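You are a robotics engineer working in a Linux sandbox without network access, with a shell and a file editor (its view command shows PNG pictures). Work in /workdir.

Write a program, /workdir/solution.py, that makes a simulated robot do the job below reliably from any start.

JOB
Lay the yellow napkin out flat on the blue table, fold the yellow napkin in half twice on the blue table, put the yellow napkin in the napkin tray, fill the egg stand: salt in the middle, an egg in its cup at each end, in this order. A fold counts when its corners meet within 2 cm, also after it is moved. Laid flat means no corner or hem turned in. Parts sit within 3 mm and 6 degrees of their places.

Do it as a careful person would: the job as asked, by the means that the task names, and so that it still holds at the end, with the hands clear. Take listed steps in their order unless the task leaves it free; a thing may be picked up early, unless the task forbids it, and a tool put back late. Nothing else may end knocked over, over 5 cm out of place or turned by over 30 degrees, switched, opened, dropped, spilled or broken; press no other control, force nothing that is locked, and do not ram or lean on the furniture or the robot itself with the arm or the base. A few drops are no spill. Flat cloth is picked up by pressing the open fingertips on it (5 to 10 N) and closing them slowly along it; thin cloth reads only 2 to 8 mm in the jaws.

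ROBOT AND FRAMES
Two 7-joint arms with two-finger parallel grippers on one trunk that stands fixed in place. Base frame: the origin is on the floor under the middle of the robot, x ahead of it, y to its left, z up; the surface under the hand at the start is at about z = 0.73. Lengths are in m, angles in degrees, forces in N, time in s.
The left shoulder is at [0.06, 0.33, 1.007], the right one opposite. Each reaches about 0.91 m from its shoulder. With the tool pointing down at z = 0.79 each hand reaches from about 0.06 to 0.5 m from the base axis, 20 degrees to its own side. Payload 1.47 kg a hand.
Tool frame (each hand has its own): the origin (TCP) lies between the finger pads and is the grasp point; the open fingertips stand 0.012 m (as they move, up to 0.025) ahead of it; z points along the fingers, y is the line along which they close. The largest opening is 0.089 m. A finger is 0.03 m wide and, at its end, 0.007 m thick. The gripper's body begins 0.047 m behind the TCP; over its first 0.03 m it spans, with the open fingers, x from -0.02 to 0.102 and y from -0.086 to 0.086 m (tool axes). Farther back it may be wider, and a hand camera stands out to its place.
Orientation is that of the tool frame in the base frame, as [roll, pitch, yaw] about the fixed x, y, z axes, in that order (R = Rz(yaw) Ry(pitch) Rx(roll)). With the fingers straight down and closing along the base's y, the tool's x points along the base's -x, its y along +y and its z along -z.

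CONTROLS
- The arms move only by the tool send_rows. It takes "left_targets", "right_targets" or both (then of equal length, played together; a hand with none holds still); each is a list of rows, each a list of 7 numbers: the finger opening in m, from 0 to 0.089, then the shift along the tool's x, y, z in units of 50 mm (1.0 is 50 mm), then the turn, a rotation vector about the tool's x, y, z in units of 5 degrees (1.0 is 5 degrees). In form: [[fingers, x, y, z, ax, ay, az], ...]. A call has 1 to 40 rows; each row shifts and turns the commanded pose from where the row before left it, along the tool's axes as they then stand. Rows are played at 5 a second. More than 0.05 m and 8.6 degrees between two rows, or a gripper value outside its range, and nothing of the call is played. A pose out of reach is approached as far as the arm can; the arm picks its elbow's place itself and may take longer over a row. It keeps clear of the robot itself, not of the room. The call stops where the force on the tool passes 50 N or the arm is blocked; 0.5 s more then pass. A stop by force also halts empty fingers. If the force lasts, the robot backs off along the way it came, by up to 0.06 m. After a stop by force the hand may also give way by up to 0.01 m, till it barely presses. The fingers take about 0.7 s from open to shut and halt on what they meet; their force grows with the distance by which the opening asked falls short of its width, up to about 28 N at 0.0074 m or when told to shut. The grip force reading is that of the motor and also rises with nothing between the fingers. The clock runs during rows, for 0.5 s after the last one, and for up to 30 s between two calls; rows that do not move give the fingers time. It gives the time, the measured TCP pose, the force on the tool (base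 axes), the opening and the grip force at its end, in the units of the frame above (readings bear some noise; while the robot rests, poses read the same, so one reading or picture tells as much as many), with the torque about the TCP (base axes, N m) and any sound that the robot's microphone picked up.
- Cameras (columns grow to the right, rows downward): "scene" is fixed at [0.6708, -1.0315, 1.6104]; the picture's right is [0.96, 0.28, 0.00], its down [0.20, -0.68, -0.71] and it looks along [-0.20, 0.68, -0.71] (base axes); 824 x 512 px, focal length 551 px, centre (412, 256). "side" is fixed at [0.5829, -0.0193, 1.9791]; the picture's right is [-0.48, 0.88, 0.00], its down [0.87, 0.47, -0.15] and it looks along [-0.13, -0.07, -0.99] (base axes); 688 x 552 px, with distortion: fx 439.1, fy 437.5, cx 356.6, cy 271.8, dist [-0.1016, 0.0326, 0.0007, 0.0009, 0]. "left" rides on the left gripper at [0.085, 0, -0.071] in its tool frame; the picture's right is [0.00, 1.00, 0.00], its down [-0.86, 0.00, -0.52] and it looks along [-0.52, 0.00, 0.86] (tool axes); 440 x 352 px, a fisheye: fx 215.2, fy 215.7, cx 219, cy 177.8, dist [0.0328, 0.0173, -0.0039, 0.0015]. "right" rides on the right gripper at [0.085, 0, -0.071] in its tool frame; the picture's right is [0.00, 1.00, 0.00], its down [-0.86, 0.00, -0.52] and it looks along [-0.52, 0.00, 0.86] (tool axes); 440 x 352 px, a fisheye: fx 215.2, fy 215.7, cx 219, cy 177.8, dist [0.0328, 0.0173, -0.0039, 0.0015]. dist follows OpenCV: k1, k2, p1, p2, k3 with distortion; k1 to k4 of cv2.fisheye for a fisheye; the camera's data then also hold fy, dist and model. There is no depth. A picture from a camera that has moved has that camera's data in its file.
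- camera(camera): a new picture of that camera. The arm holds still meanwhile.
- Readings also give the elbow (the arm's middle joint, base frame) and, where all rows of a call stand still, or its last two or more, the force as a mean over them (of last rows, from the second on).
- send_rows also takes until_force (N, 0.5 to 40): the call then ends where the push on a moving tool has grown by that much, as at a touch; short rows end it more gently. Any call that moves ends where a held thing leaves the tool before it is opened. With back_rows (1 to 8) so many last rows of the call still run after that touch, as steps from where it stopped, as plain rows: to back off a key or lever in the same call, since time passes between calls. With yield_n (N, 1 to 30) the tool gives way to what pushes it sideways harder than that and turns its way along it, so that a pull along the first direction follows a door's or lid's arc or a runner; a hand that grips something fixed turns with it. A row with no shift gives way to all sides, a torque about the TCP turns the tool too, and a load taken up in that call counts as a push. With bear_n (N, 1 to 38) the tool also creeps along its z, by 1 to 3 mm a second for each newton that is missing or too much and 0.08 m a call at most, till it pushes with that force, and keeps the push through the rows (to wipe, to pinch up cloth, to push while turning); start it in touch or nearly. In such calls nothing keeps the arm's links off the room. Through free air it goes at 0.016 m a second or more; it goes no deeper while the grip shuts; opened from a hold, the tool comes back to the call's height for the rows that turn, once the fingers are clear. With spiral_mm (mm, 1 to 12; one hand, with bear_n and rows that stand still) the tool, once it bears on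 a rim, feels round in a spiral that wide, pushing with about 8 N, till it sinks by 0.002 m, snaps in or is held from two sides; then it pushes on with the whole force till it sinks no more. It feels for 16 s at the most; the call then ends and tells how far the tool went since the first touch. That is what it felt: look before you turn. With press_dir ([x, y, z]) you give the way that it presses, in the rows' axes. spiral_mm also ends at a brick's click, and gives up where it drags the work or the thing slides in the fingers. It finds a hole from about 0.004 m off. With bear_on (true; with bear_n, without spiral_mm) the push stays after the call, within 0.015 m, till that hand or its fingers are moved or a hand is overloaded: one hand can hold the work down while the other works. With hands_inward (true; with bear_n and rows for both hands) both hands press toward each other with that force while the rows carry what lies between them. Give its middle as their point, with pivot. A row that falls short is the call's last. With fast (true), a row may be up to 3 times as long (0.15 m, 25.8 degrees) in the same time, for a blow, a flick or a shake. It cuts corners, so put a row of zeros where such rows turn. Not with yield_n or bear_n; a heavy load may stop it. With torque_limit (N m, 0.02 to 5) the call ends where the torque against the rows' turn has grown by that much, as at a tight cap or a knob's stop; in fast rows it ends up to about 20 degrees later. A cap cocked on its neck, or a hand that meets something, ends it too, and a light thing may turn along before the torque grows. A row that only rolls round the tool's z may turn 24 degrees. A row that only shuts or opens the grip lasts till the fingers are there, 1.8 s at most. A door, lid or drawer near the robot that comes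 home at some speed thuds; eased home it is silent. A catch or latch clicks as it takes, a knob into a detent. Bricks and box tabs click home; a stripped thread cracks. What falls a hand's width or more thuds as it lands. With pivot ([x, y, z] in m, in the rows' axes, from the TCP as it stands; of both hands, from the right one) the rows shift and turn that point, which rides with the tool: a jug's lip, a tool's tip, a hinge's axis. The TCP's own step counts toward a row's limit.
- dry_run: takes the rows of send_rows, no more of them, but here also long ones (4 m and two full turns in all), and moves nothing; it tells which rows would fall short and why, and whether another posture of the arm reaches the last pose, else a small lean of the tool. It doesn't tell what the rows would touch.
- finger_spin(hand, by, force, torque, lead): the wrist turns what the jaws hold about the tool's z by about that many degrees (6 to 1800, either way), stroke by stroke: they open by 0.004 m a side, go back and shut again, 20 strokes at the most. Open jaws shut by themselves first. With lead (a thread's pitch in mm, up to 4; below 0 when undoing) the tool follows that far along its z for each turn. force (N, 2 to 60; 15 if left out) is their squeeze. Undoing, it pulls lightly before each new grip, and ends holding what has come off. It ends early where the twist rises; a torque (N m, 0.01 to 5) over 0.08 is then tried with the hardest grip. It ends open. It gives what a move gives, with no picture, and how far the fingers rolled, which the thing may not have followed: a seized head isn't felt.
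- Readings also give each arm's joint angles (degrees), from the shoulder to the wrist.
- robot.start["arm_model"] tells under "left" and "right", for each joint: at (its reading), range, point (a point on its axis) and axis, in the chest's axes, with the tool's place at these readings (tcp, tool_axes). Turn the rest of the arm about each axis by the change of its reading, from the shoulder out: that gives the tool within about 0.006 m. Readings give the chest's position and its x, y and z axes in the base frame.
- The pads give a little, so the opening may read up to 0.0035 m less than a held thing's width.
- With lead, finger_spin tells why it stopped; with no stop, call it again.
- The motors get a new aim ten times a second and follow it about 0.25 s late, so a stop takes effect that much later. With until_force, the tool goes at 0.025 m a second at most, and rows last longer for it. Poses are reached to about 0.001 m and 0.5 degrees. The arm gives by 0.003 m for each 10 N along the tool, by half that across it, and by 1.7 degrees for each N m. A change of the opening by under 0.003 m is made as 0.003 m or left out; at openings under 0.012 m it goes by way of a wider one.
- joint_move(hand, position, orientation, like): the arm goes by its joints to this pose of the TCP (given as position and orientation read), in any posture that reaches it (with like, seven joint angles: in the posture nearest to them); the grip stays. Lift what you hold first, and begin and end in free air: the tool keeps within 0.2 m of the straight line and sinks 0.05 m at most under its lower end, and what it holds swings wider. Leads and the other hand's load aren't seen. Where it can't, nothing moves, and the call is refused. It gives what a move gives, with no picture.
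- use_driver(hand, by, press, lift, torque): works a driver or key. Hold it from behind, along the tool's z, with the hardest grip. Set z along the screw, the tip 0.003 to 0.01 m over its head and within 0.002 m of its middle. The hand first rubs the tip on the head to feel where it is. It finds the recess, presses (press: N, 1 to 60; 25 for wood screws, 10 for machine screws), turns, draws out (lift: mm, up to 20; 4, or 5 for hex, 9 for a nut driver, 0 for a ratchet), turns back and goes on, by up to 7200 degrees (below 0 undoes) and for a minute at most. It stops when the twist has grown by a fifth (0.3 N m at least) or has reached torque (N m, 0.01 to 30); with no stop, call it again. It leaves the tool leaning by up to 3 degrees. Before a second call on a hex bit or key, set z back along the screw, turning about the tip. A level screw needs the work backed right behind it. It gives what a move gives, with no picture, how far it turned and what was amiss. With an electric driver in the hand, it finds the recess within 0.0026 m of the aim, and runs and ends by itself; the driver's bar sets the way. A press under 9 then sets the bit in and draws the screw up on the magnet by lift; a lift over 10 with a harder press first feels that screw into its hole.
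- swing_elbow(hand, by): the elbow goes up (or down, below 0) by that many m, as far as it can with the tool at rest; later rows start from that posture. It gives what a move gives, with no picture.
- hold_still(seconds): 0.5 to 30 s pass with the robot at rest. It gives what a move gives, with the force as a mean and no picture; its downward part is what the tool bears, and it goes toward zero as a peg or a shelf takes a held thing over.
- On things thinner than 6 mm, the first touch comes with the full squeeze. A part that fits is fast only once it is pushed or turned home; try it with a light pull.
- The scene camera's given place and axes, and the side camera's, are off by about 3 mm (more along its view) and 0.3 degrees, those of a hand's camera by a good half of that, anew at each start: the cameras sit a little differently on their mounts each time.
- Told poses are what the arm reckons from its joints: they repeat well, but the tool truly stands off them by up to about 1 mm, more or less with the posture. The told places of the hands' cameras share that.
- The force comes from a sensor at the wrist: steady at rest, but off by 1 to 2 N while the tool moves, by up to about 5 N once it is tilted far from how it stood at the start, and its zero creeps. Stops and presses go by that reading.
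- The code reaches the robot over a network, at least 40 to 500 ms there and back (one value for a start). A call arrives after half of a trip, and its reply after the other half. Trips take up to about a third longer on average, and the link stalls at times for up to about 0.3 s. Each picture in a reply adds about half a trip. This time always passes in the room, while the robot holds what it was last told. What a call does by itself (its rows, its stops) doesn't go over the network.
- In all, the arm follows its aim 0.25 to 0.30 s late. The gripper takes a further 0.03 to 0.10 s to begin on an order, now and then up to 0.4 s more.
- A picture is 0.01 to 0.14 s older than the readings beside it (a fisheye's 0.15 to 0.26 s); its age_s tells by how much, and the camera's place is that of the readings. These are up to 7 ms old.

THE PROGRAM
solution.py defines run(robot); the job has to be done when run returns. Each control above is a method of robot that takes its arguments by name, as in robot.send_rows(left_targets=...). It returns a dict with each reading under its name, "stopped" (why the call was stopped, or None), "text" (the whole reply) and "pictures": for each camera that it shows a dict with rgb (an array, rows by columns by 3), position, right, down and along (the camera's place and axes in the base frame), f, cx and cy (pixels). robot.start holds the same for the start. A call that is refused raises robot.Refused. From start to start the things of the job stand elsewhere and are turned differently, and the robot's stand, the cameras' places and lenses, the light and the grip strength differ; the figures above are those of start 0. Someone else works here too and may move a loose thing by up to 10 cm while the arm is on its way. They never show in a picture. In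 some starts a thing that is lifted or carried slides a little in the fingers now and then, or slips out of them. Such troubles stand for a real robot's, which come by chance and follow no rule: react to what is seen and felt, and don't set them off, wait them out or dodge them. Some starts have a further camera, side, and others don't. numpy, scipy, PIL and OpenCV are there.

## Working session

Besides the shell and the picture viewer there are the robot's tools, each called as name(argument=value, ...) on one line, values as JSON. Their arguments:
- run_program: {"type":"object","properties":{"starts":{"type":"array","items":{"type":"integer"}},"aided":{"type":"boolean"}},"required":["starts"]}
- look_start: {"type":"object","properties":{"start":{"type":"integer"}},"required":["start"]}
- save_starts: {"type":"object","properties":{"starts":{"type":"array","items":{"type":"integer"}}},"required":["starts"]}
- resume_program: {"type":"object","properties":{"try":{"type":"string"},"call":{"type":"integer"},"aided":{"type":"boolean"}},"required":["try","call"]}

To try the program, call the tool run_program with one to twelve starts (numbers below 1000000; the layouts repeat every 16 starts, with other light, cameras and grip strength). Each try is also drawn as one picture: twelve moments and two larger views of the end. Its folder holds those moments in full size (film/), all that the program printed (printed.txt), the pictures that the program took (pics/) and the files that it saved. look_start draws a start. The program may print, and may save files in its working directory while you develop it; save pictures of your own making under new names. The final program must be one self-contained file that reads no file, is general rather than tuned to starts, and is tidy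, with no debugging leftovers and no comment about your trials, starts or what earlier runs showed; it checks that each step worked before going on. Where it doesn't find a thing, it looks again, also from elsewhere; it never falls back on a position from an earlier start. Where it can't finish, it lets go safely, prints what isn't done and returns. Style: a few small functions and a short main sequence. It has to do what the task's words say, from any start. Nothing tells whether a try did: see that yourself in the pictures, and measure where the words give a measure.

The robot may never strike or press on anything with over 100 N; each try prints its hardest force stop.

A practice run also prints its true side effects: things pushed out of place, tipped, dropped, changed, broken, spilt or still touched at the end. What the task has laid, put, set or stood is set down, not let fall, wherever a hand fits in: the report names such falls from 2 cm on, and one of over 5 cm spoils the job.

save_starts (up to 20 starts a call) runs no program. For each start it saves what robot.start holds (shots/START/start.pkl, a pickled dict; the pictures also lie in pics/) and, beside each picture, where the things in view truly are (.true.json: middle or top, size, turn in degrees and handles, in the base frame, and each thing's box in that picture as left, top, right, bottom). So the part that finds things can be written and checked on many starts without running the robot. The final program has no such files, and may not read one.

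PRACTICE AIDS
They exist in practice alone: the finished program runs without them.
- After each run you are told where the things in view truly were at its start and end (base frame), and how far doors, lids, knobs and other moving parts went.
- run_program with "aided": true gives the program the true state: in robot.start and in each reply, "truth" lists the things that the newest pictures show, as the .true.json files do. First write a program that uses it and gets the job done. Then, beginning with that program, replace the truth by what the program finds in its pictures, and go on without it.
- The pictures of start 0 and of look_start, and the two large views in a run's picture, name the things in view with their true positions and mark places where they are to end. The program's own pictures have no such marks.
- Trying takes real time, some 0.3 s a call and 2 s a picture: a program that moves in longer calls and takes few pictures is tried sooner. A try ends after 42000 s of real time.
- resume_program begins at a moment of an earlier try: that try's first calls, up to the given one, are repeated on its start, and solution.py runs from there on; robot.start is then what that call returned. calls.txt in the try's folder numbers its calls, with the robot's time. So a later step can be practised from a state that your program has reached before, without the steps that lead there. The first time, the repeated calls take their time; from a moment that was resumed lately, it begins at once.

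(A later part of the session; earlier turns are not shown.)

View /workdir/v/lay.png

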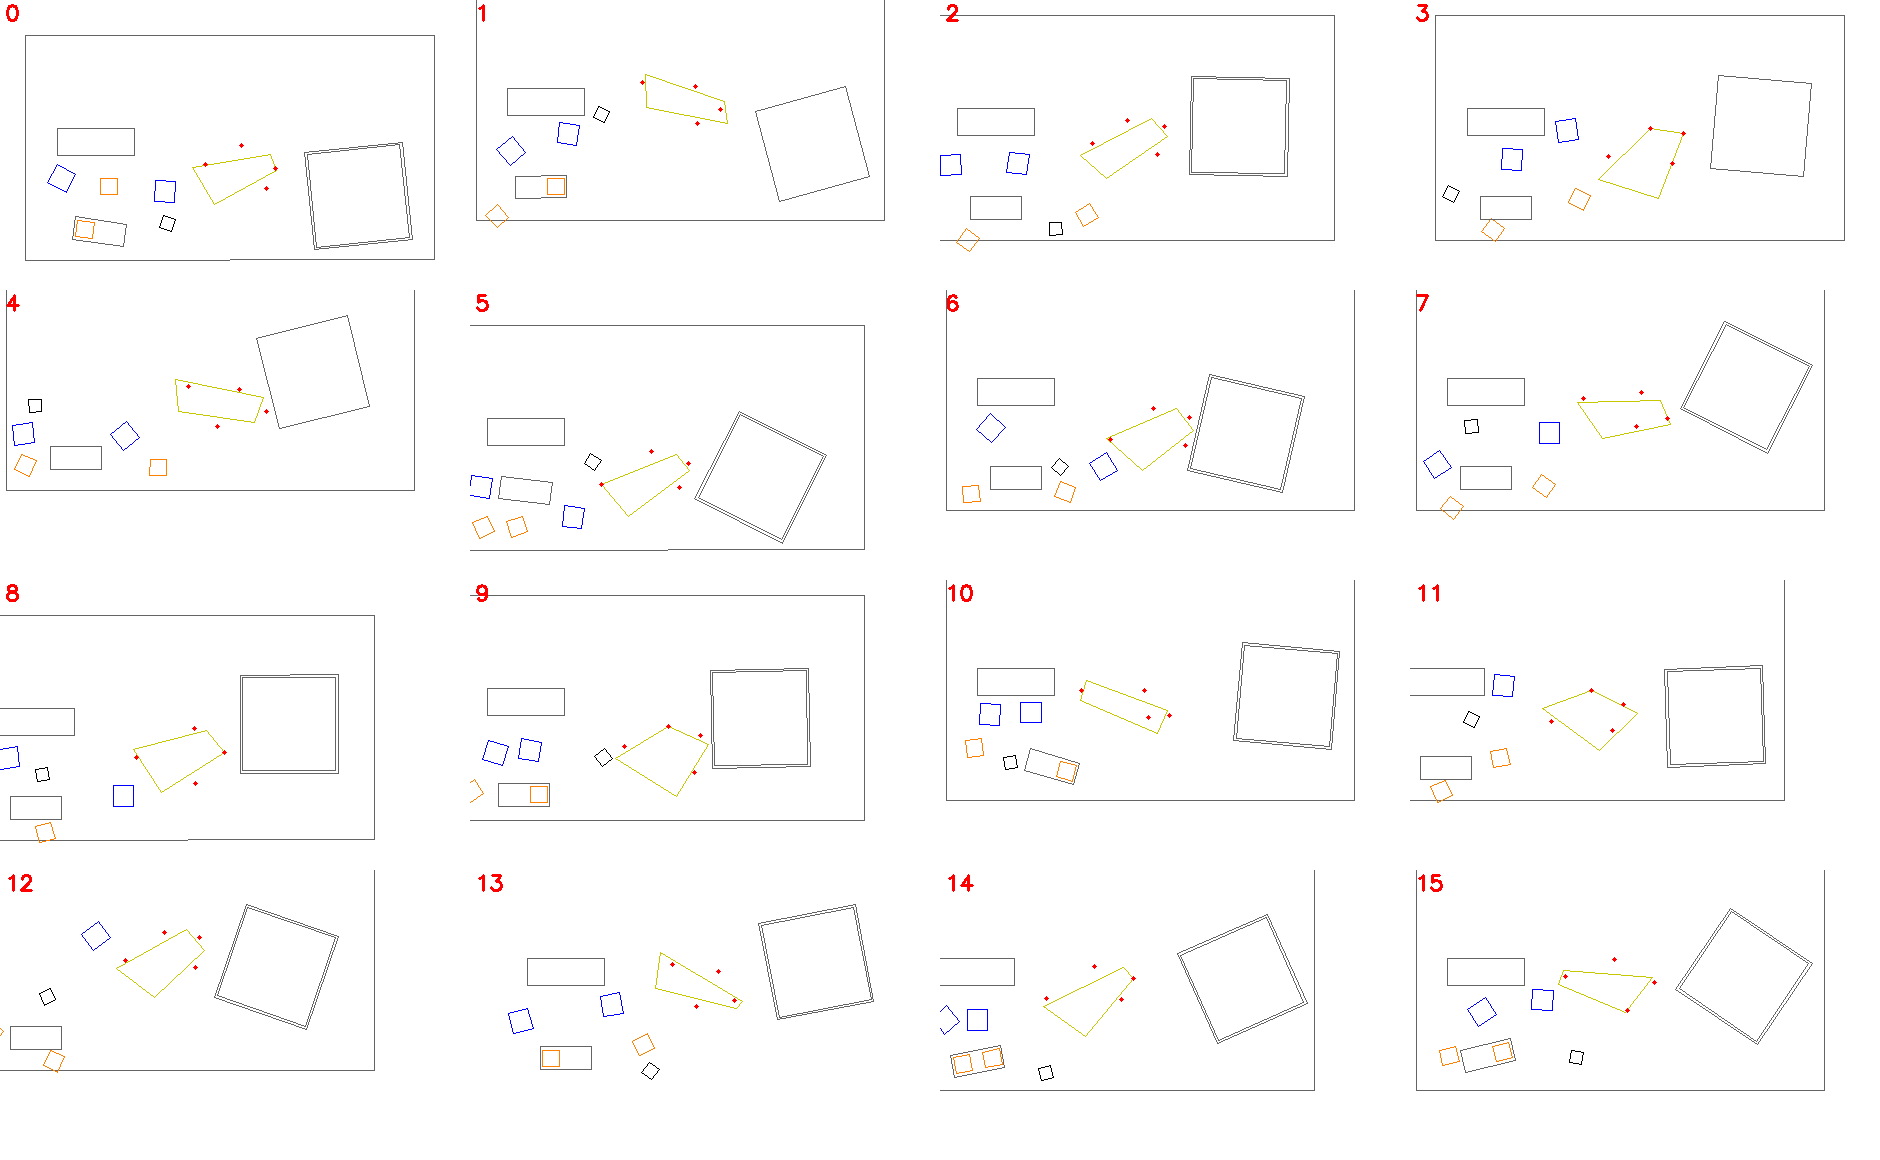

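```bash
cd /workdir; python3 - <<'E'
import json
for i in (0,1,4,12,13):
    print(i)
    seen=set()
    for c in ('scene','side','left','right'):
        t=json.load(open(f'shots/{i}/pics/000_{c}.true.json'))['things']
        for o in t:
            o.pop('box',None)
            k=json.dumps(o)
            if k not in seen:
                seen.add(k); print('   ',k[:260])
E
python3 - <<'E'
import cv2,numpy as np
ims=[]
for i in (2,3,4,9,10,14):
    import json
    t=json.load(open(f'/workdir/shots/{i}/pics/000_scene.true.json'))['things']
    b=[o for o in t if o['name']=='yellow napkin'][0]['box']
    im=cv2.imread(f'/workdir/shots/{i}/pics/000_scene.png')
    cx,cy=(b[0]+b[2])//2,(b[1]+b[3])//2
    ims.append(cv2.resize(im[cy-65:cy+65,cx-65:cx+65],None,fx=4,fy=4,interpolation=cv2.INTER_CUBIC))
cv2.imwrite('/workdir/v/nap.jpg',np.vstack([np.hstack(ims[:3]),np.hstack(ims[3:])]))
E
```

```text
0
    {"name": "yellow napkin", "centre": [0.49, -0.239, 0.754], "corners": [[0.493, -0.33, 0.753], [0.534, -0.315, 0.732], [0.501, -0.121, 0.737], [0.408, -0.177, 0.733]], "top_z": 0.807, "own_corners": [[0.557, -0.243, 0.731], [0.499, -0.328, 0.733], [0.45, -0.306
    {"name": "blue table", "top": [0.551, -0.215, 0.73], "size": [1.02, 0.562], "yaw": -90.0}
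    {"name": "tray", "top": [0.43, -0.536, 0.736], "size": [0.233, 0.233], "yaw": -84.0}
    {"name": "egg cup", "centre": [0.474, 0.206, 0.753], "size": [0.052, 0.05, 0.047], "yaw": -118.0, "tilt": 0, "foot_top_z": [0.73, 0.777]}
    {"name": "boiled egg", "centre": [0.346, 0.148, 0.762], "size": [0.042, 0.04, 0.056], "yaw": -98.0, "tilt": 0, "foot_top_z": [0.734, 0.79]}
    {"name": "egg cup", "centre": [0.442, -0.053, 0.753], "size": [0.052, 0.05, 0.047], "yaw": 177.0, "tilt": 0, "foot_top_z": [0.73, 0.777]}
    {"name": "boiled egg", "centre": [0.454, 0.088, 0.758], "size": [0.042, 0.04, 0.056], "yaw": -89.0, "tilt": 0, "foot_top_z": [0.73, 0.786]}
    {"name": "salt shaker", "centre": [0.361, -0.059, 0.76], "size": [0.031, 0.031, 0.061], "yaw": 162.0, "tilt": 0, "foot_top_z": [0.73, 0.791]}
    {"name": "pulp egg holder", "centre": [0.341, 0.111, 0.74], "size": [0.128, 0.056, 0.02], "yaw": -98.0, "tilt": 0, "foot_top_z": [0.73, 0.75]}
    {"name": "egg stand", "centre": [0.565, 0.12, 0.74], "size": [0.192, 0.068, 0.02], "yaw": -90.0, "tilt": 0, "foot_top_z": [0.73, 0.75]}
    {"name": "napkin tray", "centre": [0.43, -0.536, 0.744], "size": [0.245, 0.245, 0.028], "yaw": -84.0, "tilt": 0, "foot_top_z": [0.73, 0.758]}
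1
    {"name": "yellow napkin", "centre": [0.66, -0.182, 0.751], "corners": [[0.666, -0.275, 0.752], [0.734, -0.079, 0.738], [0.651, -0.082, 0.743], [0.612, -0.283, 0.742]], "top_z": 0.789, "own_corners": [[0.703, -0.204, 0.731], [0.646, -0.265, 0.731], [0.611, -0.2
    {"name": "blue table", "top": [0.651, -0.165, 0.73], "size": [1.02, 0.562], "yaw": -90.0}
    {"name": "tray", "top": [0.56, -0.497, 0.736], "size": [0.233, 0.233], "yaw": -75.0}
    {"name": "egg cup", "centre": [0.543, 0.257, 0.753], "size": [0.052, 0.05, 0.047], "yaw": 40.0, "tilt": 0, "foot_top_z": [0.73, 0.777]}
    {"name": "boiled egg", "centre": [0.379, 0.292, 0.75], "size": [0.042, 0.04, 0.056], "yaw": -137.0, "tilt": 92, "foot_top_z": [0.729, 0.77]}
    {"name": "egg cup", "centre": [0.585, 0.114, 0.753], "size": [0.052, 0.05, 0.047], "yaw": -8.0, "tilt": 0, "foot_top_z": [0.73, 0.777]}
    {"name": "boiled egg", "centre": [0.453, 0.145, 0.762], "size": [0.042, 0.04, 0.056], "yaw": -89.0, "tilt": 0, "foot_top_z": [0.734, 0.79]}
    {"name": "salt shaker", "centre": [0.634, 0.031, 0.76], "size": [0.031, 0.031, 0.061], "yaw": 63.0, "tilt": 0, "foot_top_z": [0.73, 0.791]}
    {"name": "pulp egg holder", "centre": [0.453, 0.182, 0.74], "size": [0.128, 0.056, 0.02], "yaw": -89.0, "tilt": 0, "foot_top_z": [0.73, 0.75]}
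    {"name": "egg stand", "centre": [0.665, 0.17, 0.74], "size": [0.192, 0.068, 0.02], "yaw": -90.0, "tilt": 0, "foot_top_z": [0.73, 0.75]}
4
    {"name": "yellow napkin", "centre": [0.632, -0.195, 0.751], "corners": [[0.652, -0.3, 0.74], [0.697, -0.079, 0.746], [0.617, -0.086, 0.763], [0.59, -0.277, 0.746]], "top_z": 0.808, "own_corners": [[0.671, -0.238, 0.731], [0.616, -0.306, 0.732], [0.579, -0.185,
    {"name": "blue table", "top": [0.701, -0.165, 0.73], "size": [1.02, 0.562], "yaw": -90.0}
    {"name": "tray", "top": [0.714, -0.423, 0.736], "size": [0.233, 0.233], "yaw": -76.0}
    {"name": "egg cup", "centre": [0.56, 0.301, 0.753], "size": [0.052, 0.05, 0.047], "yaw": -84.0, "tilt": 0, "foot_top_z": [0.73, 0.777]}
    {"name": "boiled egg", "centre": [0.482, 0.296, 0.758], "size": [0.042, 0.04, 0.056], "yaw": -25.0, "tilt": 0, "foot_top_z": [0.73, 0.786]}
    {"name": "egg cup", "centre": [0.555, 0.047, 0.753], "size": [0.052, 0.05, 0.047], "yaw": -51.0, "tilt": 0, "foot_top_z": [0.73, 0.777]}
    {"name": "boiled egg", "centre": [0.476, -0.036, 0.758], "size": [0.042, 0.04, 0.056], "yaw": 89.0, "tilt": 0, "foot_top_z": [0.73, 0.786]}
    {"name": "salt shaker", "centre": [0.631, 0.272, 0.76], "size": [0.031, 0.031, 0.061], "yaw": -178.0, "tilt": 0, "foot_top_z": [0.73, 0.791]}
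    {"name": "pulp egg holder", "centre": [0.5, 0.17, 0.74], "size": [0.128, 0.056, 0.02], "yaw": -90.0, "tilt": 0, "foot_top_z": [0.73, 0.75]}
12
    {"name": "yellow napkin", "centre": [0.696, -0.058, 0.748], "corners": [[0.718, -0.151, 0.731], [0.772, -0.106, 0.742], [0.674, 0.068, 0.752], [0.602, -0.025, 0.737]], "top_z": 0.796, "own_corners": [[0.765, -0.05, 0.731], [0.751, -0.138, 0.738], [0.677, -0.12
    {"name": "blue table", "top": [0.701, -0.065, 0.73], "size": [1.02, 0.562], "yaw": -90.0}
    {"name": "tray", "top": [0.678, -0.331, 0.736], "size": [0.233, 0.233], "yaw": -109.0}
    {"name": "egg cup", "centre": [0.597, 0.397, 0.753], "size": [0.052, 0.05, 0.047], "yaw": 177.0, "tilt": 0, "foot_top_z": [0.73, 0.777]}
    {"name": "boiled egg", "centre": [0.516, 0.381, 0.758], "size": [0.042, 0.04, 0.056], "yaw": -133.0, "tilt": 0, "foot_top_z": [0.73, 0.786]}
    {"name": "egg cup", "centre": [0.755, 0.12, 0.753], "size": [0.052, 0.05, 0.047], "yaw": 128.0, "tilt": 0, "foot_top_z": [0.73, 0.777]}
    {"name": "boiled egg", "centre": [0.442, 0.225, 0.758], "size": [0.042, 0.04, 0.056], "yaw": -25.0, "tilt": 0, "foot_top_z": [0.73, 0.786]}
    {"name": "salt shaker", "centre": [0.603, 0.241, 0.76], "size": [0.031, 0.031, 0.061], "yaw": 26.0, "tilt": 0, "foot_top_z": [0.73, 0.791]}
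    {"name": "pulp egg holder", "centre": [0.5, 0.27, 0.74], "size": [0.128, 0.056, 0.02], "yaw": -90.0, "tilt": 0, "foot_top_z": [0.73, 0.75]}
    {"name": "napkin tray", "centre": [0.678, -0.331, 0.744], "size": [0.245, 0.245, 0.028], "yaw": -109.0, "tilt": 0, "foot_top_z": [0.73, 0.758]}
13
    {"name": "yellow napkin", "centre": [0.632, -0.211, 0.75], "corners": [[0.591, -0.321, 0.731], [0.715, -0.115, 0.743], [0.625, -0.104, 0.756], [0.574, -0.305, 0.74]], "top_z": 0.79, "own_corners": [[0.666, -0.26, 0.731], [0.593, -0.302, 0.73], [0.58, -0.207, 0
    {"name": "tray", "top": [0.689, -0.506, 0.736], "size": [0.233, 0.233], "yaw": -79.0}
    {"name": "egg cup", "centre": [0.542, 0.233, 0.753], "size": [0.052, 0.05, 0.047], "yaw": -166.0, "tilt": 0, "foot_top_z": [0.73, 0.777]}
    {"name": "boiled egg", "centre": [0.45, 0.157, 0.762], "size": [0.042, 0.04, 0.056], "yaw": -90.0, "tilt": 0, "foot_top_z": [0.734, 0.79]}
    {"name": "egg cup", "centre": [0.583, 0.006, 0.753], "size": [0.052, 0.05, 0.047], "yaw": -171.0, "tilt": 0, "foot_top_z": [0.73, 0.777]}
    {"name": "boiled egg", "centre": [0.483, -0.074, 0.758], "size": [0.042, 0.04, 0.056], "yaw": 115.0, "tilt": 0, "foot_top_z": [0.73, 0.786]}
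    {"name": "salt shaker", "centre": [0.417, -0.091, 0.76], "size": [0.031, 0.031, 0.061], "yaw": 143.0, "tilt": 0, "foot_top_z": [0.73, 0.791]}
    {"name": "pulp egg holder", "centre": [0.45, 0.12, 0.74], "size": [0.128, 0.056, 0.02], "yaw": -90.0, "tilt": 0, "foot_top_z": [0.73, 0.75]}
    {"name": "egg stand", "centre": [0.665, 0.12, 0.74], "size": [0.192, 0.068, 0.02], "yaw": -90.0, "tilt": 0, "foot_top_z": [0.73, 0.75]}
    {"name": "napkin tray", "centre": [0.689, -0.506, 0.744], "size": [0.245, 0.245, 0.028], "yaw": -79.0, "tilt": 0, "foot_top_z": [0.73, 0.758]}
```

View /workdir/v/nap.jpg

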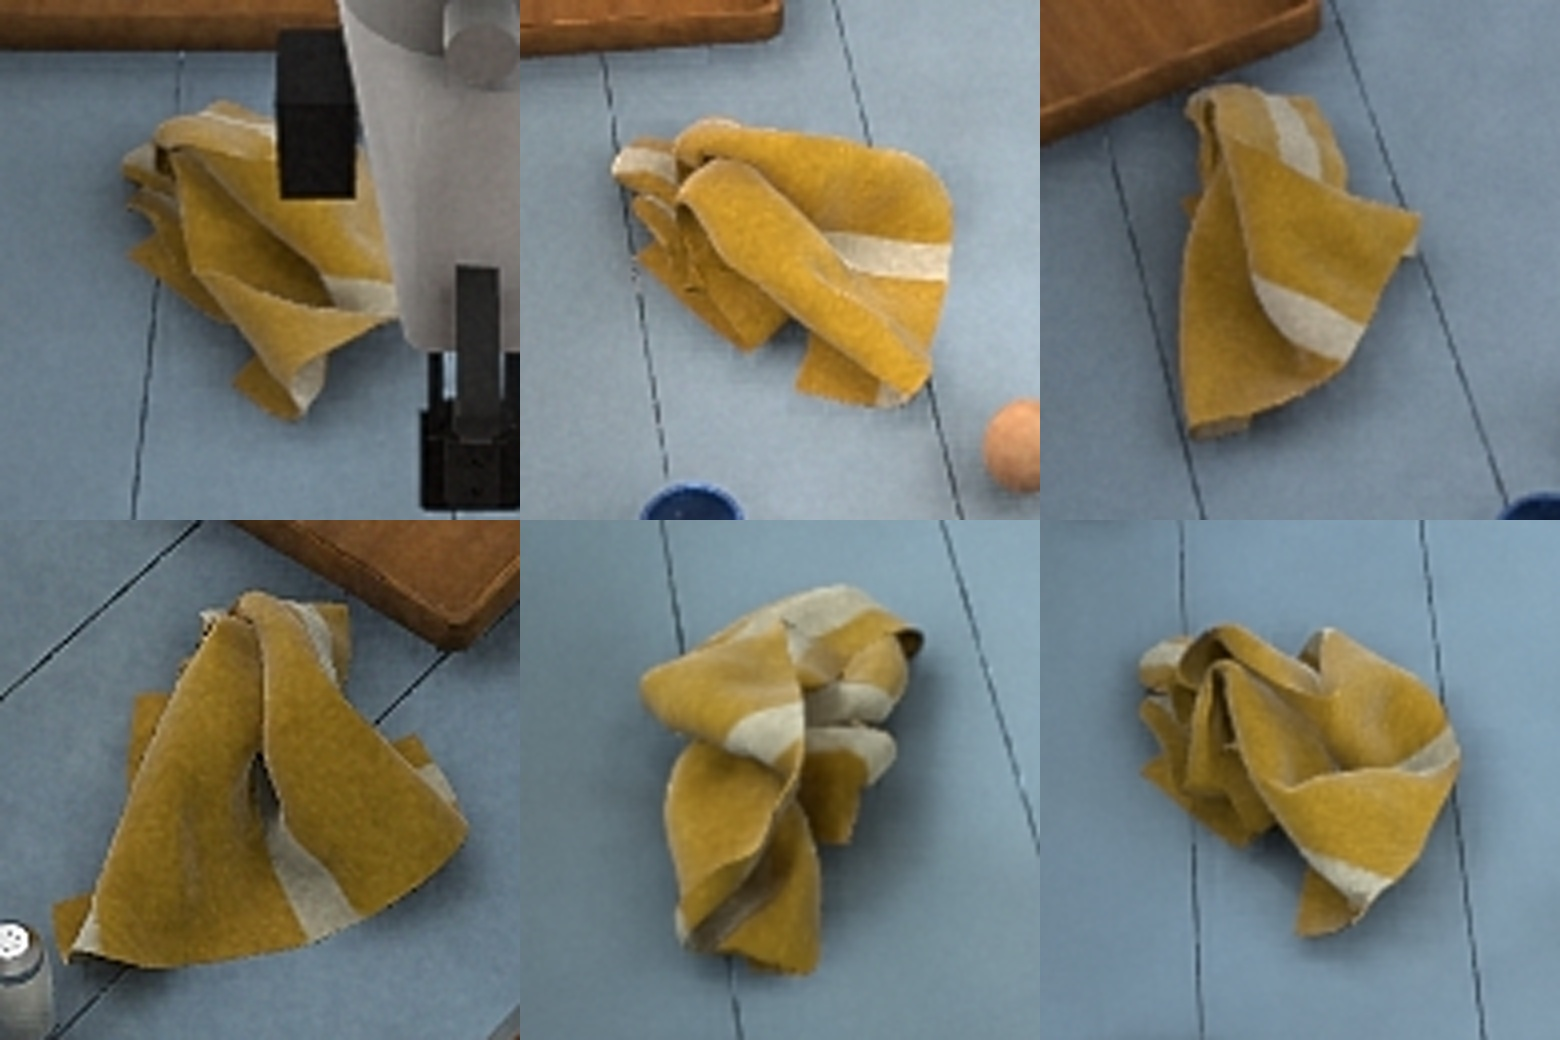

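```bash
cd /workdir; mkdir -p exp; cat > exp/base.py <<'E'
import time
import numpy as np
import cv2
from scipy.spatial.transform import Rotation as Rot

OPEN = 0.089
DOWN = np.diag([-1.0, 1.0, -1.0])


def rot(axis, deg):
    return Rot.from_rotvec(np.radians(deg) * np.asarray(axis, float) / np.linalg.norm(axis)).as_matrix()


def down(yaw=0.0, lean=0.0):
    """fingers down, turned by yaw, tips leaning forward by lean"""
    return rot([0, 0, 1], yaw) @ rot([0, 1, 0], -lean) @ DOWN


class Bot:
    def __init__(s, robot):
        s.robot = robot
        s.r = dict(robot.start)
        s.grip = {h: min(OPEN, s.r[h + '_width']) if s.r[h + '_width'] > 0.012 else 0.0 for h in ('left', 'right')}
        s.truth = s.r.get('truth')

    def take(s, r):
        s.r.update(r)
        if r.get('truth'):
            s.truth = r['truth']
        return r

    def pose(s, h):
        return np.array(s.r[h + '_position'], float), Rot.from_euler('xyz', s.r[h + '_orientation'], degrees=True).as_matrix()

    def look(s, cam):
        return s.take(s.robot.camera(camera=cam))['pictures'][cam]

    def follow(s, paths, step=0.04, turn=8.0, **kw):
        """paths: hand -> list of (p, R, grip) waypoints (None keeps)"""
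        cur = {h: (*s.pose(h), s.grip[h]) for h in paths}
        rows = {h: [] for h in paths}
        for k in range(max(len(w) for w in paths.values())):
            goal = {}
            n = 1
            for h, w in paths.items():
                g = w[k] if k < len(w) else (None, None, None)
                goal[h] = tuple(c if v is None else v for v, c in zip(g[:3], cur[h]))
                ang = np.degrees(Rot.from_matrix(cur[h][1].T @ goal[h][1]).magnitude())
                n = max(n, int(np.ceil(np.linalg.norm(goal[h][0] - cur[h][0]) / step - 1e-6)), int(np.ceil(ang / turn)), g[3] if len(g) > 3 else 1)
            for h in paths:
                p, R, g = cur[h]
                rv = Rot.from_matrix(R.T @ goal[h][1]).as_rotvec() / n
                d = (np.asarray(goal[h][0]) - p) / n
                for i in range(n):
                    rows[h].append([float(g + (goal[h][2] - g) * (i + 1) / n), *map(float, R.T @ d / 0.05), *map(float, np.degrees(rv) / 5)])
                    R = R @ Rot.from_rotvec(rv).as_matrix()
                cur[h] = (np.asarray(goal[h][0], float), goal[h][1], goal[h][2])
        n = len(next(iter(rows.values())))
        for i in range(0, n, 40):
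            t = time.time()
            r = s.take(s.robot.send_rows(**{h + '_targets': [[min(OPEN, max(0.0, x[0]))] + x[1:] for x in w[i:i + 40]] for h, w in rows.items()}, **kw))
            for h in paths:
                s.grip[h] = rows[h][i:i + 40][-1][0]
            print(f"t={r['time']:.1f} rows={min(40,n-i)} real={time.time()-t:.1f}", *[f"{h} p={r[h+'_position']} err={np.round((s.pose(h)[0]-cur[h][0])*1000,1)} w={r[h+'_width']} F={r[h+'_force']}" for h in paths], r['stopped'] or '', list(r.get('pictures') or []))
            if r['stopped']:
                break
        return r

    def move(s, h, p=None, R=None, g=None, n=1, **kw):
        return s.follow({h: [(None if p is None else np.array(p, float), R, g, n)]}, **kw)

    def nap(s):
        t = s.truth['things'] if isinstance(s.truth, dict) else s.truth
        for o in t:
            if o['name'] == 'yellow napkin':
                return o
E
cat > exp/e1.py <<'E'

def run(robot):
    b = Bot(robot)
    print(b.nap())
    oc = np.array(b.nap()['own_corners'])
    c = oc[0]
    b.follow({'left': [(np.array([0.35, 0.25, 1.07]), None, None)], 'right': [(np.array([c[0], c[1], 0.9]), down(0), 0.04)]})
    t = time.time(); b.look('right'); print('pic', time.time() - t)
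    # corner 0 points to +x: pinch it with the fingers closing along y
    b.move('right', [c[0] - 0.005, c[1], 0.77])
    b.look('right')
    r = b.move('right', [c[0] - 0.005, c[1], 0.73], until_force=4, step=0.005)
    print(r['text'])
    r = b.move('right', g=0.0, n=8, bear_n=6)
    print(r['text'])
    b.look('right')
    p, R = b.pose('right')
    b.move('right', p + [0, 0, 0.1], step=0.02)
    b.look('right'); b.look('scene'); print(b.nap())
    b.move('right', [0.5, -0.25, 1.28], step=0.03)
    b.look('right'); b.look('scene'); print(b.nap())
    b.take(robot.hold_still(seconds=2))
    b.look('scene'); print(b.nap())
    b.look('left')
E
cat exp/base.py exp/e1.py > solution.py
```

```text
(no output)
```

run_program(starts=[0], aided=true)

```text
start 0: the program ran to its end; ended at 24 s after 16 calls; force stops 0; side effects: es napkin is still touched; picture: runs/002_start0/film.png
truly, at the start (base frame, m): yellow napkin middle [0.49, -0.239, 0.754], its own corners [[0.557, -0.243, 0.731], [0.499, -0.328, 0.733], [0.45, -0.306, 0.731], [0.51, -0.154, 0.731]], 19% lying open; blue table top [0.551, -0.215, 0.73], turned -90.0 degrees; tray top [0.43, -0.536, 0.736], turned -84.0 degrees; egg cup middle [0.474, 0.206, 0.753], turned -118.0 degrees; boiled egg middle [0.346, 0.148, 0.762], turned -98.0 degrees; egg cup middle [0.442, -0.053, 0.753], turned 177.0 degrees; boiled egg middle [0.454, 0.088, 0.758], turned -89.0 degrees; salt shaker middle [0.361, -0.059, 0.76], turned 162.0 degrees; pulp egg holder middle [0.341, 0.111, 0.74], turned -98.0 degrees; egg stand middle [0.565, 0.12, 0.74], turned -90.0 degrees; napkin tray middle [0.43, -0.536, 0.744], turned -84.0 degrees
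truly, at the end (base frame, m): yellow napkin middle [0.465, -0.254, 1.144], its own corners [[0.504, -0.249, 1.254], [0.444, -0.24, 1.115], [0.494, -0.295, 0.966], [0.427, -0.24, 1.0]], 9% lying open; blue table top [0.551, -0.215, 0.73], turned -90.0 degrees; tray top [0.43, -0.536, 0.736], turned -84.0 degrees; egg cup middle [0.474, 0.206, 0.753], turned -118.0 degrees; boiled egg middle [0.346, 0.148, 0.762], turned -98.0 degrees; egg cup middle [0.442, -0.053, 0.753], turned 177.0 degrees; boiled egg middle [0.454, 0.088, 0.758], turned -89.0 degrees; salt shaker middle [0.361, -0.059, 0.76], turned 162.0 degrees; pulp egg holder middle [0.341, 0.111, 0.74], turned -98.0 degrees; radio tuning knob middle [0.599, 0.531, 0.956], turned to 0.0 degrees (shut 0.0, open 270.0); terrace window handle middle [0.774, -0.528, 1.349], turned to 0.0 degrees (shut 0.0, open 90.0); terrace window left casement window middle [0.846, -0.221, 1.478], turned to 0.0 degrees (shut 0.0, open 85.0); egg stand middle [0.565, 0.12, 0.74], turned -90.0 degrees; radio volume knob middle [0.599, 0.578, 0.956], turned to 0.0 degrees (shut 0.0, open 270.0)
truly, parts that move: radio tuning knob turns from 0 (shut) to 270 (open) degrees: 0 at the start, 0 to 0 on the way, 0 at the end; radio volume knob turns from 0 (shut) to 270 (open) degrees: 0 at the start, 0 to 0 on the way, 0 at the end; terrace window handle turns from 0 (shut) to 90 (open) degrees: 0 at the start, 0 to 0 on the way, 0 at the end; terrace window left casement window turns from 0 (shut) to 85 (open) degrees: 0 at the start, 0 to 0 on the way, 0 at the end
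0.2, 121.6, 8.0, 33.1, -175.8]
right_elbow: [0.2272, -0.278, 1.2479]
right joints allow a turn about the tool's z of: [360.0, -40.0]
chest position: [-0.0, -0.0, 1.007]
chest axes: [[1.0, 0.0, 0.0], [0.0, 1.0, 0.0], [0.0, 0.0, 1.0]]
stopped in row 5 (right hand): the force on the tool changed by as much as was asked; the commanded pose now lies on the row's line, as far along as the tool got
t=11.1 rows=8 real=45.4 right p=[0.5529, -0.2426, 0.7574] err=[0.1 0.  0.9] w=0.002 F=[0.1, -0.3, 5.9]  []
time: 11.1
left_position: [0.3492, 0.2498, 1.0697]
left_orientation: [180.0, 0.0, 179.9]
left_force: [-0.1, -0.3, -0.1]
left_mean force: [0.02, -0.14, -0.02]
left_torque: [0.05, -0.01, 0.02]
left_width: 0.0888
left_grasp_force: 0.1
left_joint angles: [25.5, -35.2, -7.1, 131.2, -4.1, 83.9, -160.0]
left_elbow: [-0.0511, 0.39, 1.2759]
right_position: [0.5529, -0.2426, 0.7574]
right_orientation: [179.8, 0.1, -179.9]
right_force: [0.1, -0.3, 5.9]
right_mean force: [-0.04, -0.82, 5.78]
right_torque: [0.02, 0.08, 0.01]
right_width: 0.002
right_grasp_force: 28.3
right_joint angles: [19.9, 25.8, -9.9, 121.6, 8.2, 33.2, -176.0]
right_elbow: [0.2272, -0.2789, 1.2478]
right joints allow a turn about the tool's z of: [360.0, -40.0]
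chest position: [-0.0001, -0.0, 1.007]
chest axes: [[1.0, 0.0, 0.0001], [0.0, 1.0, 0.0], [-0.0001, 0.0, 1.0]]
t=13.7 rows=5 real=24.3 right p=[0.5516, -0.2422, 0.8545] err=[-1.3  0.4 -2.9] w=0.002 F=[0.2, -0.4, 0.2]  []
{'name': 'yellow napkin', 'centre': [0.492, -0.236, 0.797], 'corners': [[0.44, -0.307, 0.731], [0.555, -0.243, 0.827], [0.502, -0.136, 0.74], [0.401, -0.196, 0.731]], 'top_z': 0.862, 'own_corners': [[0.555, -0.243, 0.827], [0.504, -0.284, 0.748], [0.44, -0.307, 0.731], [0.517, -0.164, 0.731]], 'lies_open': 0.18}
t=18.9 rows=15 real=48.2 right p=[0.5004, -0.2486, 1.28] err=[0.4 1.4 0. ] w=0.002 F=[0.1, -0.4, -0.2]  []
{'name': 'yellow napkin', 'centre': [0.465, -0.256, 1.144], 'corners': [[0.468, -0.325, 1.027], [0.531, -0.28, 1.068], [0.467, -0.197, 1.193], [0.426, -0.225, 1.164]], 'top_z': 1.272, 'own_corners': [[0.504, -0.249, 1.254], [0.444, -0.242, 1.115], [0.493, -0.301, 0.967], [0.427, -0.243, 1.0]], 'lies_open': 0.09}
{'name': 'yellow napkin', 'centre': [0.465, -0.255, 1.144], 'corners': [[0.456, -0.321, 1.023], [0.531, -0.277, 1.067], [0.467, -0.196, 1.193], [0.426, -0.224, 1.164]], 'top_z': 1.272, 'own_corners': [[0.504, -0.249, 1.254], [0.444, -0.24, 1.115], [0.494, -0.296, 0.967], [0.427, -0.241, 1.0]], 'lies_open': 0.09}
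```

```bash
cd /workdir; ls
```

```text
exp
pics
plot_layouts.py
runs
shots
solution.py
start0
v
```

```bash
cd /workdir; ls runs runs/*; ls runs/002_start0/pics runs/002_start0/film; cat runs/002_start0/calls.txt | cut -c1-200; grep -E "^t=|^pic" runs/002_start0/printed.txt
```

```text
runs:
002_start0

runs/002_start0:
calls.txt
film
film.png
pics
printed.txt
solution.py
runs/002_start0/film:
00_0s.png
01_5s.png
02_5s.png
03_11s.png
04_11s.png
05_15s.png
06_15s.png
07_20s.png
08_20s.png
09_23s.png
10_23s.png
11_24s.png

runs/002_start0/pics:
000_left.json
000_left.png
000_right.json
000_right.png
000_scene.json
000_scene.png
000_side.json
000_side.png
002_right.json
002_right.png
004_right.json
004_right.png
009_right.json
009_right.png
011_right.json
011_right.png
012_scene.json
012_scene.png
014_right.json
014_right.png
015_scene.json
015_scene.png
017_scene.json
017_scene.png
018_left.json
018_left.png
1 2.5 s send_rows
2 2.9 s camera
3 4.9 s send_rows
4 5.3 s camera
5 7.6 s send_rows
6 11.1 s send_rows
7 11.6 s camera
8 13.7 s send_rows
9 14.1 s camera
10 14.7 s camera
11 18.9 s send_rows
12 19.3 s camera
13 20.0 s camera
14 23.1 s hold_still
15 23.5 s camera
16 24.1 s camera
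t=2.5 rows=7 real=8.2 left p=[0.3491, 0.2501, 1.0696] err=[-0.9  0.1 -0.4] w=0.0888 F=[0.1, 0.0, 0.2] right p=[0.5573, -0.2431, 0.8996] err=[ 0.3 -0.1 -0.4] w=0.0396 F=[0.4, -0.5, 0.5]  []
pic 2.593932628631592
t=4.9 rows=4 real=9.4 right p=[0.5523, -0.2428, 0.7707] err=[0.3 0.2 0.7] w=0.0396 F=[0.2, -0.6, 0.1]  []
t=7.6 rows=9 real=27.5 right p=[0.5528, -0.2426, 0.7565] err=[ 0.8  0.4 26.5] w=0.0396 F=[0.2, -0.3, 1.5] stopped in row 5 (right hand): the force on the tool changed by as much as was asked; the commanded pose now lies on the row's line, as far along as the tool got []
t=11.1 rows=8 real=45.4 right p=[0.5529, -0.2426, 0.7574] err=[0.1 0.  0.9] w=0.002 F=[0.1, -0.3, 5.9]  []
t=13.7 rows=5 real=24.3 right p=[0.5516, -0.2422, 0.8545] err=[-1.3  0.4 -2.9] w=0.002 F=[0.2, -0.4, 0.2]  []
t=18.9 rows=15 real=48.2 right p=[0.5004, -0.2486, 1.28] err=[0.4 1.4 0. ] w=0.002 F=[0.1, -0.4, -0.2]  []
```

View /workdir/runs/002_start0/film.png

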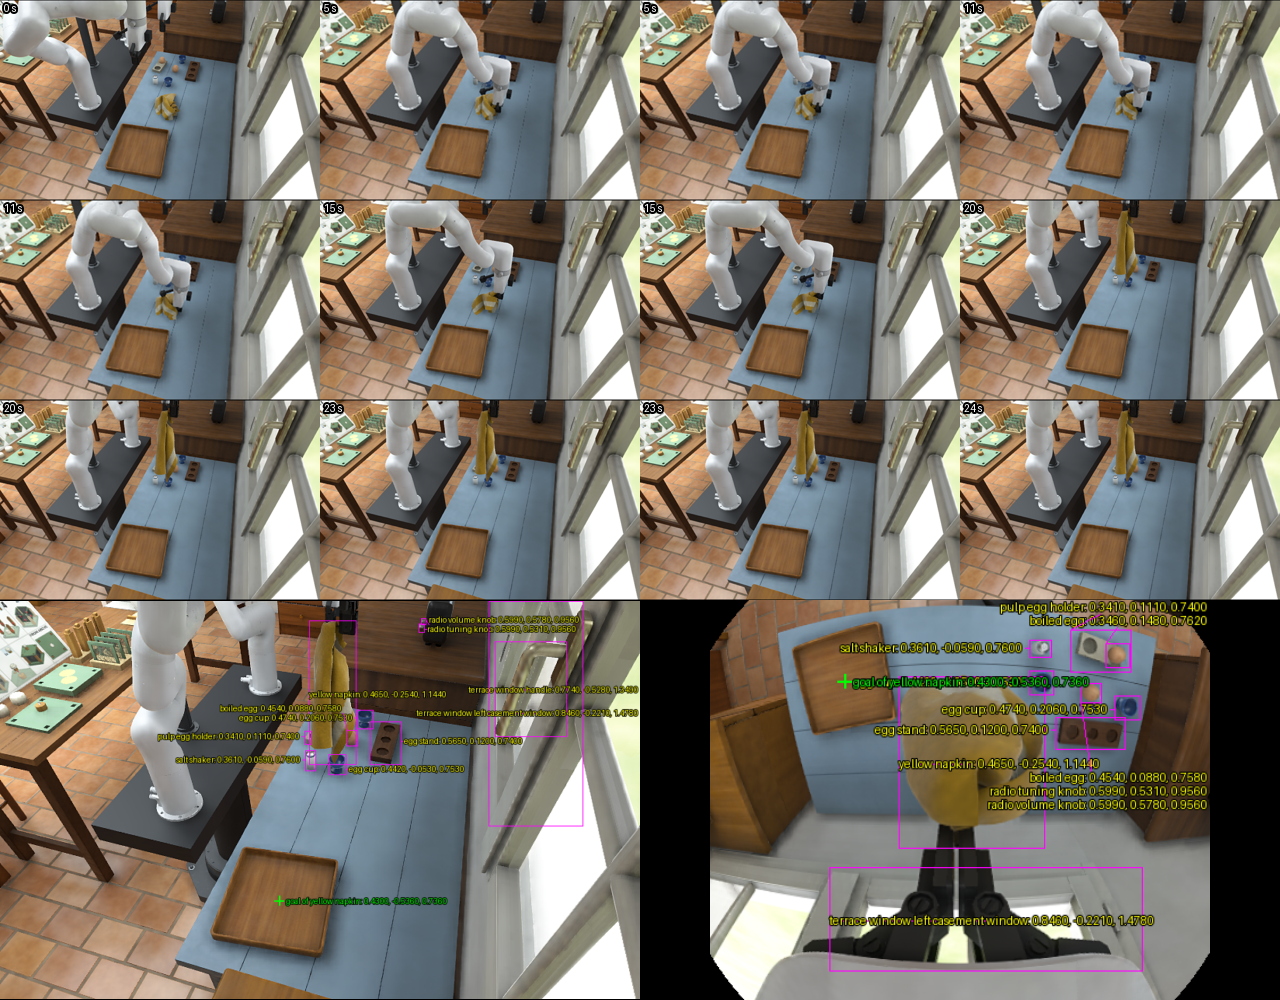

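```bash
cd /workdir; cat > mont.py <<'E'
import sys,cv2,numpy as np,glob,os
# usage: mont.py out cols width files...
out,cols,w=sys.argv[1],int(sys.argv[2]),int(sys.argv[3])
ims=[]
for f in sys.argv[4:]:
    im=cv2.imread(f); s=w/im.shape[1]
    im=cv2.resize(im,None,fx=s,fy=s,interpolation=cv2.INTER_CUBIC if s>1 else cv2.INTER_AREA)
    cv2.putText(im,os.path.basename(f)[:-4],(4,16),0,.55,(0,0,255),2); ims.append(im)
h=max(i.shape[0] for i in ims)
ims=[cv2.copyMakeBorder(i,0,h-i.shape[0],0,w-i.shape[1],0) for i in ims]
while len(ims)%cols: ims.append(np.zeros_like(ims[0]))
cv2.imwrite(out,np.vstack([np.hstack(ims[j:j+cols]) for j in range(0,len(ims),cols)]),[cv2.IMWRITE_JPEG_QUALITY,90] if out.endswith('jpg') else [])
E
P=runs/002_start0/pics; python3 mont.py v/m.jpg 3 520 $P/002_right.png $P/004_right.png $P/009_right.png $P/011_right.png $P/017_scene.png $P/018_left.png
```

```text
(no output)
```

View /workdir/v/m.jpg

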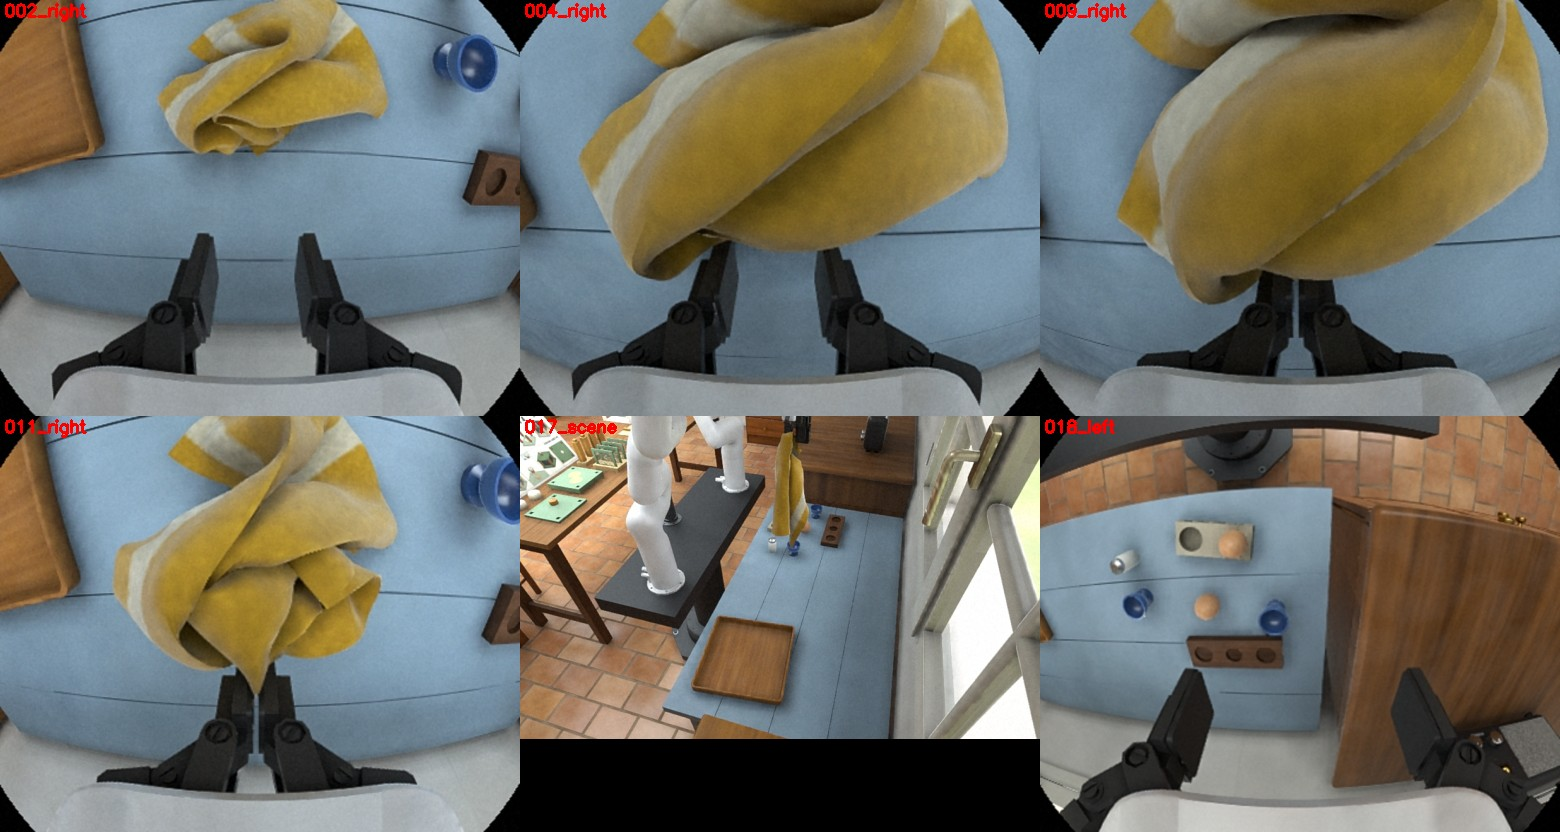

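```bash
cd /workdir; python3 - <<'E'
import cv2,numpy as np
P='runs/002_start0/pics/'
a=cv2.imread(P+'017_scene.png')[0:220,370:490]; a=cv2.resize(a,None,fx=3,fy=3,interpolation=cv2.INTER_CUBIC)
c=cv2.imread(P+'012_scene.png')[130:350,370:490]; c=cv2.resize(c,None,fx=3,fy=3,interpolation=cv2.INTER_CUBIC)
b=cv2.resize(cv2.imread(P+'014_right.png'),(825,660),interpolation=cv2.INTER_CUBIC)
cv2.imwrite('v/m.jpg',np.hstack([c,a,b]))
E
```

```text
(no output)
```

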